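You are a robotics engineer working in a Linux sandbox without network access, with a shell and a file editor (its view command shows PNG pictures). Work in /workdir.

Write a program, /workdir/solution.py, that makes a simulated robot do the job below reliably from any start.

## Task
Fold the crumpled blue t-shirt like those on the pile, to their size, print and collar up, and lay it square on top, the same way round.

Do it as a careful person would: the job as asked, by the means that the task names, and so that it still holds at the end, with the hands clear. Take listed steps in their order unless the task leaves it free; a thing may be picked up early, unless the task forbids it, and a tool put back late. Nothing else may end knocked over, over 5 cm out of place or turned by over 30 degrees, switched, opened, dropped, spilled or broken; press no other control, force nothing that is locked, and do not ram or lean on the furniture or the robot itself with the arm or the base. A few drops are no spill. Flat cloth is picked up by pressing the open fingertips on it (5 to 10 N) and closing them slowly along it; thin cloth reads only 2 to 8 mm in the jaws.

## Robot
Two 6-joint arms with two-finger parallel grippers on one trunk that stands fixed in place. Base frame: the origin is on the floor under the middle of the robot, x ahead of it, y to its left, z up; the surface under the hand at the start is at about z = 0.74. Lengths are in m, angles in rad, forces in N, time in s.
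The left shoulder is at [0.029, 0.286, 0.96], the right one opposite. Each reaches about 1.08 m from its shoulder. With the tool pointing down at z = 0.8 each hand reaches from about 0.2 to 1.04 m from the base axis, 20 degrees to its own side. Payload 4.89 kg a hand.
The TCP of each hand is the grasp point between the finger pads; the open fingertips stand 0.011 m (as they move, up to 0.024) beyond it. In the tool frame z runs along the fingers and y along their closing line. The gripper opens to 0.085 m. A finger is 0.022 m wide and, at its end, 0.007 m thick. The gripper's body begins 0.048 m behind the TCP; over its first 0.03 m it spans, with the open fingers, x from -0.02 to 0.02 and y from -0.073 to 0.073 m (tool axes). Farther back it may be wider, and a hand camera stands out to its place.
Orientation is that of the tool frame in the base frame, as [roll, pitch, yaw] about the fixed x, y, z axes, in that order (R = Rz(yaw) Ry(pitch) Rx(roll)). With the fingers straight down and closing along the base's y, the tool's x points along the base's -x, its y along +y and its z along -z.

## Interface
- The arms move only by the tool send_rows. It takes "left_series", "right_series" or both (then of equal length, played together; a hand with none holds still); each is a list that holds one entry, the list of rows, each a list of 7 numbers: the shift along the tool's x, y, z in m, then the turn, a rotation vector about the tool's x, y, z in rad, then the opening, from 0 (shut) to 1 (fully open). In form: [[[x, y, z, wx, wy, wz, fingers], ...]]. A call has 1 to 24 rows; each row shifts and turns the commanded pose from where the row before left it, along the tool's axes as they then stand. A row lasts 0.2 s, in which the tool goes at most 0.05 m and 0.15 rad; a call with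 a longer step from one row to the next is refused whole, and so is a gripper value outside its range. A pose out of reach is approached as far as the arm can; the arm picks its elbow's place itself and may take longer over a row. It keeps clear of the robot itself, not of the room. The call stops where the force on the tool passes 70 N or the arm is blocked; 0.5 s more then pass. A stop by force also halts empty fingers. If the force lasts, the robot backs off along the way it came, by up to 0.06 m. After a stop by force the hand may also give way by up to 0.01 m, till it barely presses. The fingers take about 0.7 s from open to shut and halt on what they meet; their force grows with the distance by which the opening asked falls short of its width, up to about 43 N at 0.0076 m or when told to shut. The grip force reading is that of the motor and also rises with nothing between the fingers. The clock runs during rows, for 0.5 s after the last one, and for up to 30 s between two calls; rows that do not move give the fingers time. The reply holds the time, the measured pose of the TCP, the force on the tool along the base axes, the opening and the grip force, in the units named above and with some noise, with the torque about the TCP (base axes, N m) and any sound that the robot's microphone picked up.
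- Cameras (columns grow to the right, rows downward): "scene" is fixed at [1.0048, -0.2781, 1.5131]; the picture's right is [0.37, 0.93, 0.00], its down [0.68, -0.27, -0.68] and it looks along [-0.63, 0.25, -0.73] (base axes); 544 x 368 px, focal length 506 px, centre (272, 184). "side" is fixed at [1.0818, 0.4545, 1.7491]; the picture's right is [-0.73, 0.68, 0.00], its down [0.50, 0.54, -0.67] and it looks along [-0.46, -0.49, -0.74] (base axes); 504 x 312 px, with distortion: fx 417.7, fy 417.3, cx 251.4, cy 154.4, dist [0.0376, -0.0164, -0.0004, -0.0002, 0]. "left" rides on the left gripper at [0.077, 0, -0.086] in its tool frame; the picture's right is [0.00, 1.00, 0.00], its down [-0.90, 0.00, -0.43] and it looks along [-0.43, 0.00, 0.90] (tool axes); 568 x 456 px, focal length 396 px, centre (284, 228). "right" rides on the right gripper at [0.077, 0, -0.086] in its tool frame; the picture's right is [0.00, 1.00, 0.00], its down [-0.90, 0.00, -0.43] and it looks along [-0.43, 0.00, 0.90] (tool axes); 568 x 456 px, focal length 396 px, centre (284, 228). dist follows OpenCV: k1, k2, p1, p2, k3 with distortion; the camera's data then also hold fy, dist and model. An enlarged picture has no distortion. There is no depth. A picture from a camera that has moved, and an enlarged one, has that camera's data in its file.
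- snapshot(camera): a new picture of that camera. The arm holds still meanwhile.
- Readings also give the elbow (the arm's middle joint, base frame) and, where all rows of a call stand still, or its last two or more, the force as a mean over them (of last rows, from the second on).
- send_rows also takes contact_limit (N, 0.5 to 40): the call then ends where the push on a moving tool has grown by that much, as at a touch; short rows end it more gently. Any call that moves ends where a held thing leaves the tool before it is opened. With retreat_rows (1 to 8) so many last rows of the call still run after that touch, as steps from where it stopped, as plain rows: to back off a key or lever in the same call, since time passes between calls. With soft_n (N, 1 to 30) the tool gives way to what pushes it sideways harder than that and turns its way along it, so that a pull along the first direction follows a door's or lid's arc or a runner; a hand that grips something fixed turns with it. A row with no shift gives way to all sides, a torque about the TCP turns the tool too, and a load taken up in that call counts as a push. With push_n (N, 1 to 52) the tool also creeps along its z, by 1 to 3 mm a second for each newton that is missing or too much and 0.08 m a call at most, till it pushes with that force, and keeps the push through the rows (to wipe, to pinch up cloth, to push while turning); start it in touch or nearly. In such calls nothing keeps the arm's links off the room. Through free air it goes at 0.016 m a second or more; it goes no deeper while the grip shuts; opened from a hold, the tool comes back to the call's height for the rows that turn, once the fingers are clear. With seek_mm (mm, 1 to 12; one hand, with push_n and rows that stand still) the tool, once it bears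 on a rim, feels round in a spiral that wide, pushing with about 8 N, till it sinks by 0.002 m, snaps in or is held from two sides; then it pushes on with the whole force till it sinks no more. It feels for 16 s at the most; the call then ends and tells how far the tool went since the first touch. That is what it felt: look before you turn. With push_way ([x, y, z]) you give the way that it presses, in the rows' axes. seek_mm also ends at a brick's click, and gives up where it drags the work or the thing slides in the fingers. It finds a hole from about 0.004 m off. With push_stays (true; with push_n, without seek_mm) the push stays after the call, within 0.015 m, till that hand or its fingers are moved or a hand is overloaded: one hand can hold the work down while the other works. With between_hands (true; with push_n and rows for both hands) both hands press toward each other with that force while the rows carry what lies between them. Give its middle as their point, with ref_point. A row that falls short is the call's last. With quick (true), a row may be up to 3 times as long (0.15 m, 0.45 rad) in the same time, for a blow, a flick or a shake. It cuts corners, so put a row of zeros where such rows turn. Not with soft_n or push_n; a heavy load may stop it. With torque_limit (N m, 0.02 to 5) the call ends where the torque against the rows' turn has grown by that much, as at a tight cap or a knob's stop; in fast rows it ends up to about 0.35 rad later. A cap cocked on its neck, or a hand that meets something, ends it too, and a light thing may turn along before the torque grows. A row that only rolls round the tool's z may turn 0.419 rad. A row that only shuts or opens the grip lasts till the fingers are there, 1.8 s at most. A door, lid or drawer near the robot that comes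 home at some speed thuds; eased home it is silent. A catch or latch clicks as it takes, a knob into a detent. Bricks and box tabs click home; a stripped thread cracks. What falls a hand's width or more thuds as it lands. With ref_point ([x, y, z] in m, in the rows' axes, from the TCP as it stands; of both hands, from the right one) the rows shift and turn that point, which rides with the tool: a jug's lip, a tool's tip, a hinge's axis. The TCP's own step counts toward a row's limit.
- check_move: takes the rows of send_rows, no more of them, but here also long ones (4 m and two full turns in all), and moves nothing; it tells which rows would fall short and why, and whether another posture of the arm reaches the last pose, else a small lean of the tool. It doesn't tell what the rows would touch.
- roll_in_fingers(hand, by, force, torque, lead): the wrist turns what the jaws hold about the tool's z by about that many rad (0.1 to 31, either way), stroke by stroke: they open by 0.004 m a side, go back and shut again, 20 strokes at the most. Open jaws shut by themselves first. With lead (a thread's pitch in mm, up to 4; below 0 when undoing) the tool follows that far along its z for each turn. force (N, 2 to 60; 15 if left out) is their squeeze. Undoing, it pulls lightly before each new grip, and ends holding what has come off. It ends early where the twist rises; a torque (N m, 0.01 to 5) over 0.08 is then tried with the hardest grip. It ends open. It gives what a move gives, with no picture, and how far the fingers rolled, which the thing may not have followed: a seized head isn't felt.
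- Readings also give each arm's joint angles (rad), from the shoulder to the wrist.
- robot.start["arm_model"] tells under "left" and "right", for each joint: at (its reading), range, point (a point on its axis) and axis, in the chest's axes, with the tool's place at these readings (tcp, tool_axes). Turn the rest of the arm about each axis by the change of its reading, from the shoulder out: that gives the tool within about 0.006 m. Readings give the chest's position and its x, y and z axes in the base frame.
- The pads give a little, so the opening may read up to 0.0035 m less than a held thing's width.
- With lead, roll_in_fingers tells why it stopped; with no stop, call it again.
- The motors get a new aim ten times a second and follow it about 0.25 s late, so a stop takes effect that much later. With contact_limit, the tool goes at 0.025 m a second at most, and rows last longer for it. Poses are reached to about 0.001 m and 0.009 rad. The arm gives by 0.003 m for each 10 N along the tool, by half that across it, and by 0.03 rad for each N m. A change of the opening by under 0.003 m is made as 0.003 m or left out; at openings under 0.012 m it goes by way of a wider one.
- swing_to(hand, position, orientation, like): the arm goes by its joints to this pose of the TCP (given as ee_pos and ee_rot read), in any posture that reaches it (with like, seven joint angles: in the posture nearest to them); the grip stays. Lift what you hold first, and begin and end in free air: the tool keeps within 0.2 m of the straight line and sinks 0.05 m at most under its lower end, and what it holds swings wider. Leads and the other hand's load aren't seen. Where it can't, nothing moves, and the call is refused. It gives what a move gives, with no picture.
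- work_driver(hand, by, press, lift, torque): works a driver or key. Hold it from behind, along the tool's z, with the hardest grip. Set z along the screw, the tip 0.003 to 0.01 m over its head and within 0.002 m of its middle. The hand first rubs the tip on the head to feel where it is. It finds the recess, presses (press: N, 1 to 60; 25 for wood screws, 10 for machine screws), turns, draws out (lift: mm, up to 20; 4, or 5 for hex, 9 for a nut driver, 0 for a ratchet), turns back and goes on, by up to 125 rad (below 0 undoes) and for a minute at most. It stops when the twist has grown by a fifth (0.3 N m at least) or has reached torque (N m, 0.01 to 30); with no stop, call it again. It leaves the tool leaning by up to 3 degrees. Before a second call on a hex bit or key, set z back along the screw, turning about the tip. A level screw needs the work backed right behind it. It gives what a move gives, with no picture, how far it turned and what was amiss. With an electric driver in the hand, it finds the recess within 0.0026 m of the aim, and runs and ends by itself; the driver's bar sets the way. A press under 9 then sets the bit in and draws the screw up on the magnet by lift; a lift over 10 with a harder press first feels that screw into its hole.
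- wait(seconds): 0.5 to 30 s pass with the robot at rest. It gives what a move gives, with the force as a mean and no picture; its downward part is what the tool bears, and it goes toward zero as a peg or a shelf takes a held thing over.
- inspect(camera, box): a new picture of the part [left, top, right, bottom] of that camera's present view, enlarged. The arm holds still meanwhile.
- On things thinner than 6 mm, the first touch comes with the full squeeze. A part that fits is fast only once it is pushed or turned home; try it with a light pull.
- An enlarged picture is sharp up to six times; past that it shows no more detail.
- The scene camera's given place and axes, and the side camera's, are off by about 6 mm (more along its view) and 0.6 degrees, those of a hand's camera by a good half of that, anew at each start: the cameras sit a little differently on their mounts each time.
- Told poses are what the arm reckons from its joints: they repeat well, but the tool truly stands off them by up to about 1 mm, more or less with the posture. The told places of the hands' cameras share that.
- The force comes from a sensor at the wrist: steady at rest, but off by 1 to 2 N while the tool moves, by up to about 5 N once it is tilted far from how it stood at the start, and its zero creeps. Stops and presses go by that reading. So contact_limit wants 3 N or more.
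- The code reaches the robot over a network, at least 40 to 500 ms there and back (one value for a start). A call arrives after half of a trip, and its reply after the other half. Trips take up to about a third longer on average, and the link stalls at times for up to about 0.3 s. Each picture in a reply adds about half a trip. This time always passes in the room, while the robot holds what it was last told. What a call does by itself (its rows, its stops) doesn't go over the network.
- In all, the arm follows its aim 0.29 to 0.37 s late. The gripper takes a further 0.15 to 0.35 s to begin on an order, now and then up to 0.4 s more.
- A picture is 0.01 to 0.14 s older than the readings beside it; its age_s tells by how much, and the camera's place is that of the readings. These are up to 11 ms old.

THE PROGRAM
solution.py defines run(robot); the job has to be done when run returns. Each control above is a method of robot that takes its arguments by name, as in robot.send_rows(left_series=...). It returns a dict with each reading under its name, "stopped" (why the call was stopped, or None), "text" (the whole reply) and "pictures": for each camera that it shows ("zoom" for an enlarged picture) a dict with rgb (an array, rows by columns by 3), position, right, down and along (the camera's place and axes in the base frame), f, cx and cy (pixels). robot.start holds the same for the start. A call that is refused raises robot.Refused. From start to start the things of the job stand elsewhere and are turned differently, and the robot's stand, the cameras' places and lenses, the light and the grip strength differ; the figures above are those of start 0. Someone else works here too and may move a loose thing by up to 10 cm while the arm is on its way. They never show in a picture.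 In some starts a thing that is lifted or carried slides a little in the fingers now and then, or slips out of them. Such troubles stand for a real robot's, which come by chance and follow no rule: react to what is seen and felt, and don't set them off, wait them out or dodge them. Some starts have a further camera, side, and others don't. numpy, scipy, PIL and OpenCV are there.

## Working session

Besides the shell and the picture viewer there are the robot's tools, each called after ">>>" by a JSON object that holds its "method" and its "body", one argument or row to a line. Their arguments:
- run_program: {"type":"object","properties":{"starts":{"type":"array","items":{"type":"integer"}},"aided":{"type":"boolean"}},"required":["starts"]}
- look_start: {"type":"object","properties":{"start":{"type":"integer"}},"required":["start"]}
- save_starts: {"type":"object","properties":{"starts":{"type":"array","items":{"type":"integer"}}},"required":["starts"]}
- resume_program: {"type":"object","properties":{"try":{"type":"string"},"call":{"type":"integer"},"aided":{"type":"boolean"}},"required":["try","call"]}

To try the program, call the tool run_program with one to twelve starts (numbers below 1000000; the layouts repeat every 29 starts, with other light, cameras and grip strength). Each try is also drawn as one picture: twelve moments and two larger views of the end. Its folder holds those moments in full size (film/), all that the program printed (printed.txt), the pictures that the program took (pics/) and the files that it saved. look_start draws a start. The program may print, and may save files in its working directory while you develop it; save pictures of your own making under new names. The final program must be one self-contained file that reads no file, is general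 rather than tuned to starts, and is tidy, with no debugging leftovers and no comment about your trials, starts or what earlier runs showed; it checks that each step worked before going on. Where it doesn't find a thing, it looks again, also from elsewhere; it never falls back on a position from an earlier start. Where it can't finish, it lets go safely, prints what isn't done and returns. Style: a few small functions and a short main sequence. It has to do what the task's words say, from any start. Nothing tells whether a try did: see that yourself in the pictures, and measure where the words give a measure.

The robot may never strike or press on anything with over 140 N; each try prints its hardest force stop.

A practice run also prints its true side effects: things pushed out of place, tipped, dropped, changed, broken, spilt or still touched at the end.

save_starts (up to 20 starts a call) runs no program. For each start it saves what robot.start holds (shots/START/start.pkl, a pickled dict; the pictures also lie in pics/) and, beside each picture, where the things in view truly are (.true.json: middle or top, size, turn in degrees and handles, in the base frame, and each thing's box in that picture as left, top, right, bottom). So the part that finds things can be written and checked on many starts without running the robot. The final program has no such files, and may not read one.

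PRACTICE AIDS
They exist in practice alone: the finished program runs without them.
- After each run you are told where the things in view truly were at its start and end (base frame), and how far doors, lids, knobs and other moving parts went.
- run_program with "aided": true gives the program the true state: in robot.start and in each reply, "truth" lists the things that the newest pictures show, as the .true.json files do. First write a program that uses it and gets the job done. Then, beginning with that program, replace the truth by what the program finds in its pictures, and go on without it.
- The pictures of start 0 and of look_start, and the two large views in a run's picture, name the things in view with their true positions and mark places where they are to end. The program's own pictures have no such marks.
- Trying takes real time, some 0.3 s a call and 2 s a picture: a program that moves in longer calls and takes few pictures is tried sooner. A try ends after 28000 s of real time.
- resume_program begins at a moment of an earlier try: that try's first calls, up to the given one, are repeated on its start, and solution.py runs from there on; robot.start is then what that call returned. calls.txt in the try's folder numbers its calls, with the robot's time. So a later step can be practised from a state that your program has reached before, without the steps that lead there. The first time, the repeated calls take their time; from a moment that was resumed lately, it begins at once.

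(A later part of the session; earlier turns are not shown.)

View /workdir/view/a.png

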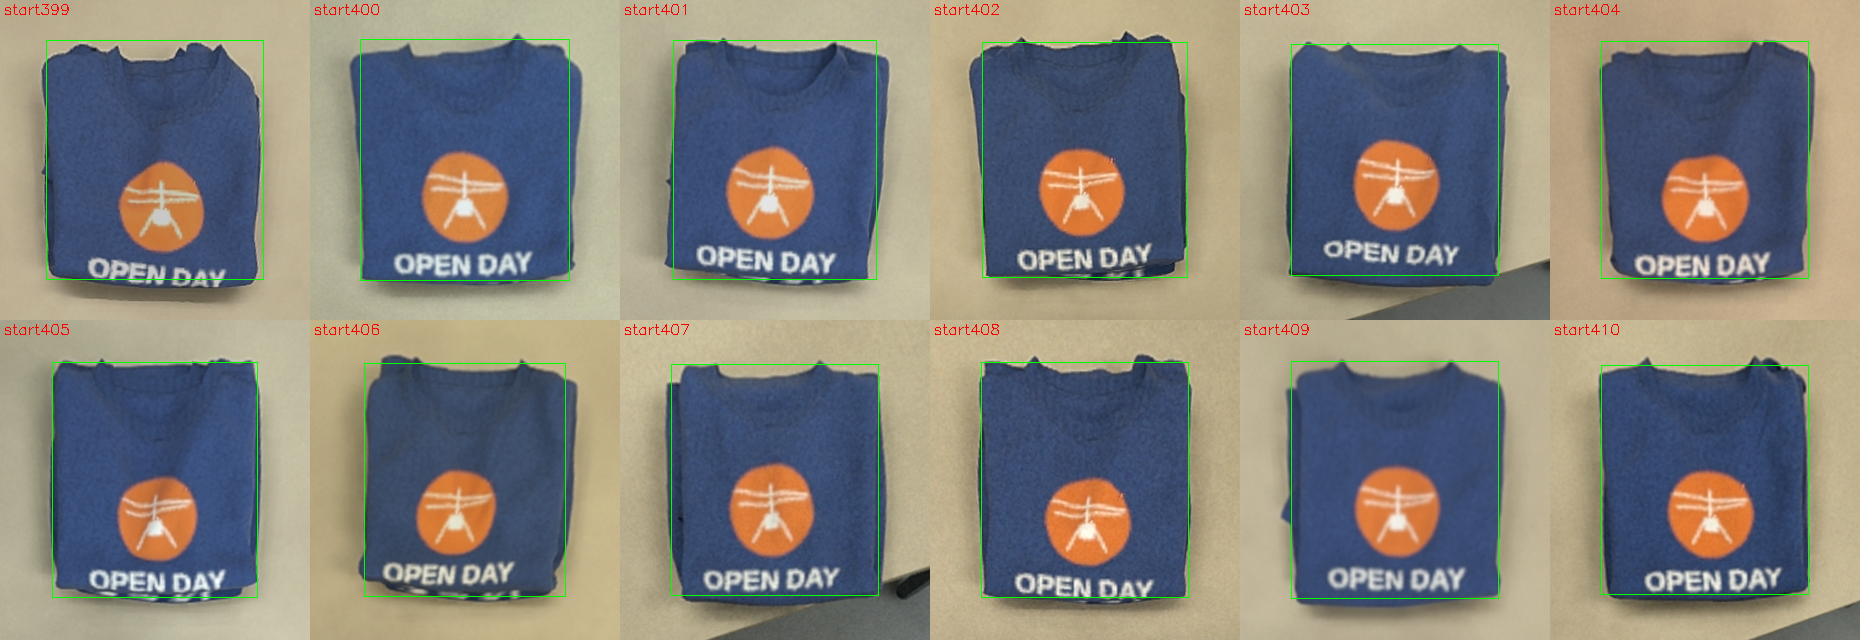

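View /workdir/view/b.png

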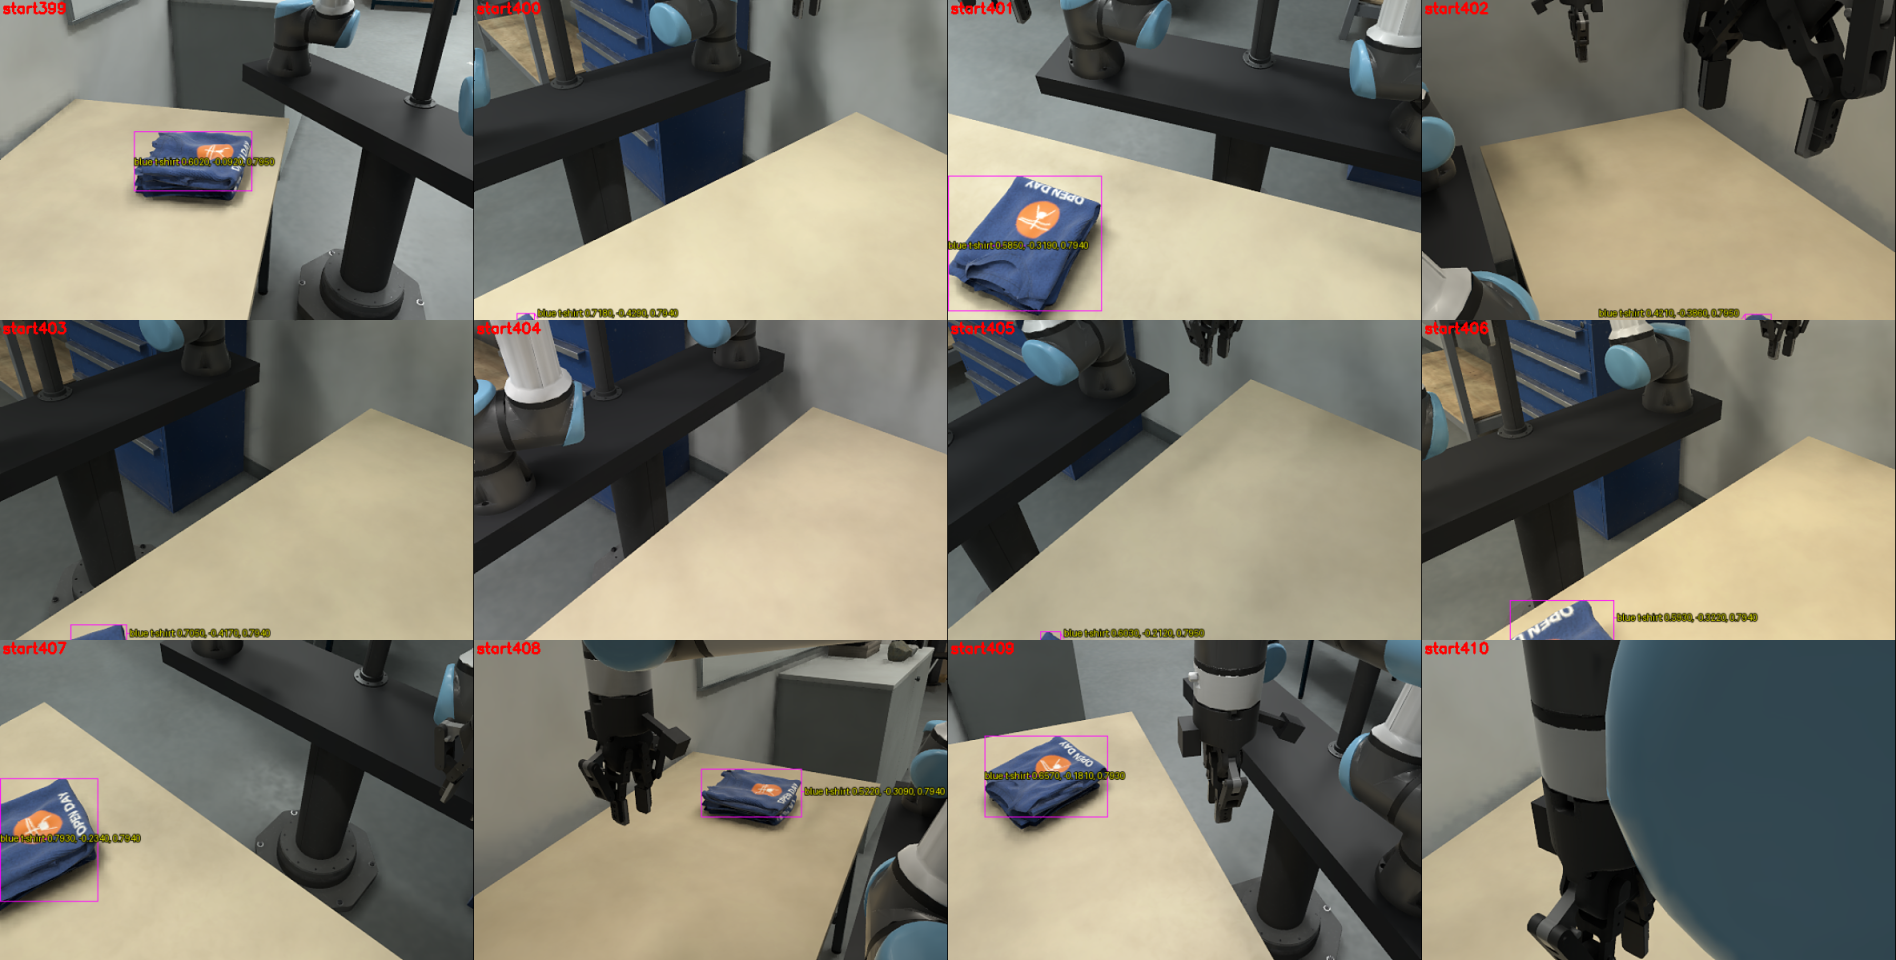

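View /workdir/runs/056_start399/film.png

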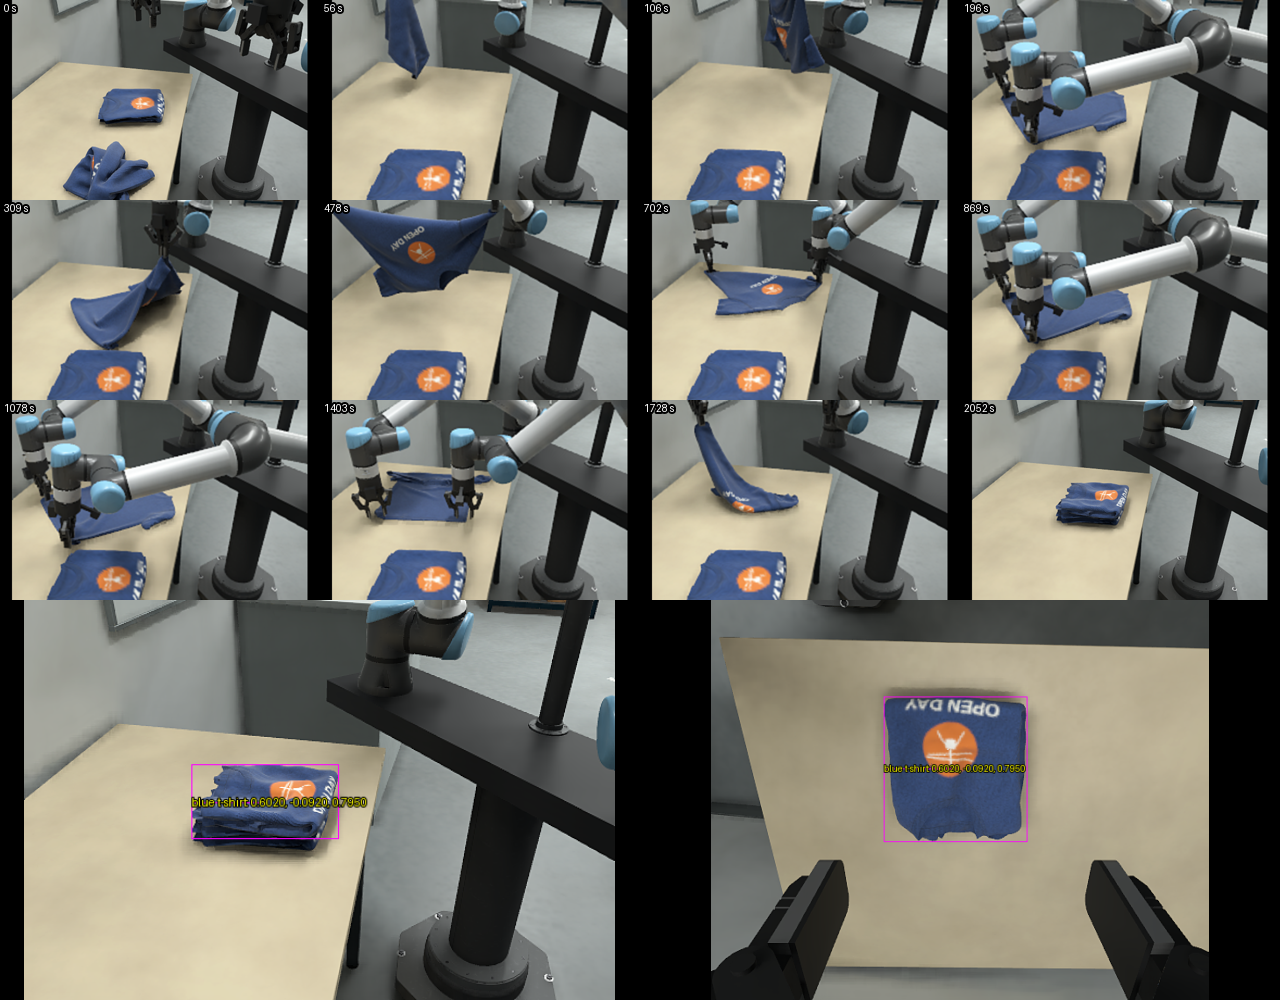

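View /workdir/runs/056_start406/film.png

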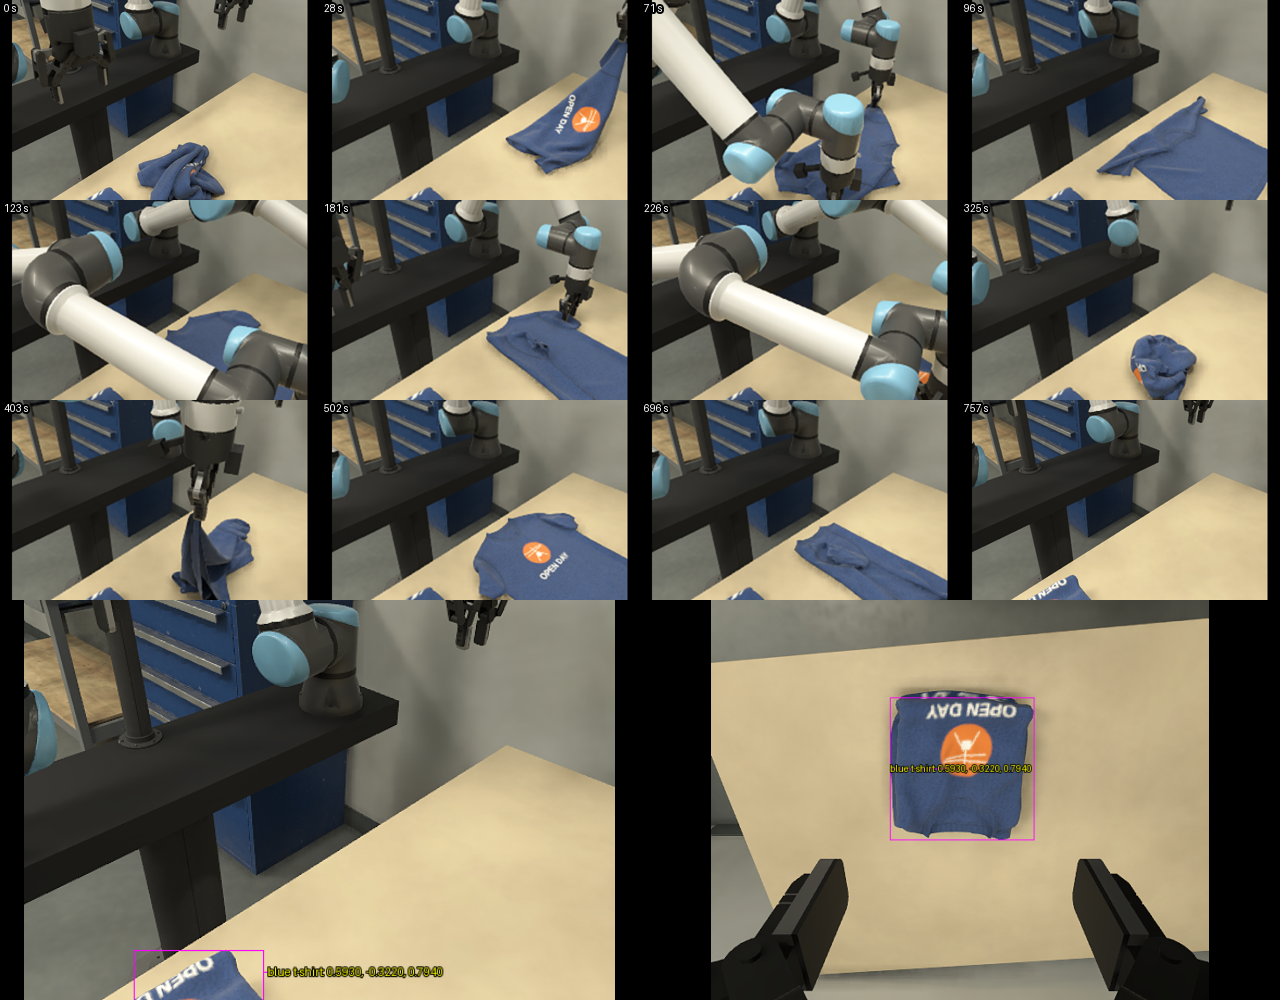

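View /workdir/runs/056_start407/film.png

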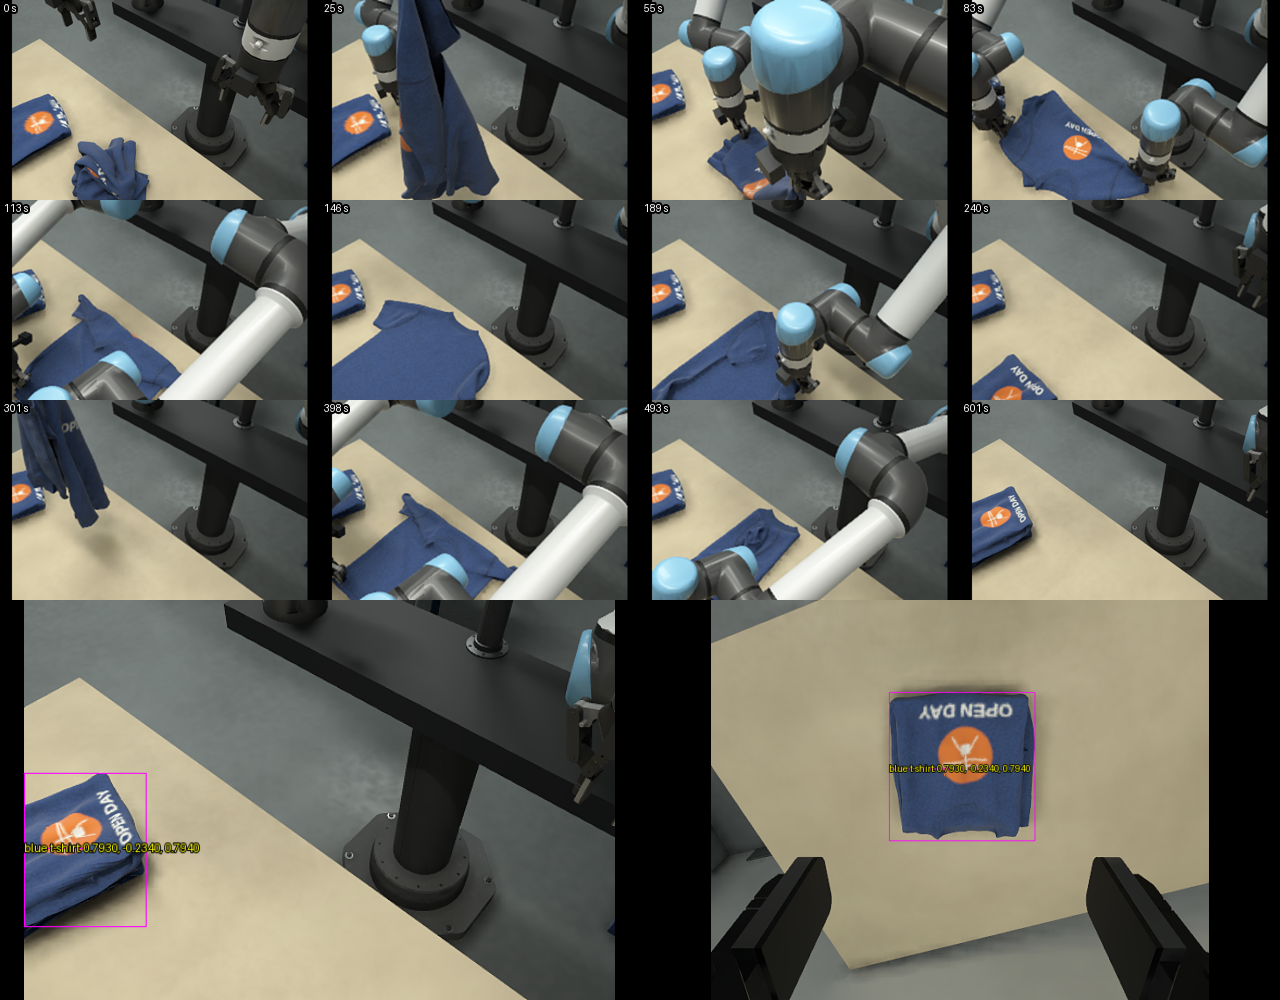

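```bash
cd /workdir; cmp solution.py runs/056_start410/solution.py && echo same; grep -n '^ATTEMPTS' solution.py; tail -24 solution.py
```

```text
same
18:ATTEMPTS = 12
            here = arms.place(hand)
            arms.move({hand: here._replace(z=max(here.z, TABLE + 0.15))}, {hand: arms.parked(hand)})


def run(robot):
    arms, desk = Arms(robot), None
    for attempt in range(ATTEMPTS):
        try:
            desk, shirt = survey(arms, desk)
            if attempt:
                respread(arms, desk, shirt)
            else:
                spread(arms, desk, shirt.mean(0), swaps=0)
            fold_sides(arms, desk)
            stack(arms, desk, fold_in_half(arms, desk))
            break
        except (Setback, ValueError) as trouble:    # the latter: an outline too odd to be measured
            print(trouble)
            let_go(arms, desk and desk.site)
            clear_hands(arms)
    else:
        print("not done: the shirt does not lie neatly folded on the pile")
    if desk:
        slide_back(arms, desk, desk.home)
```

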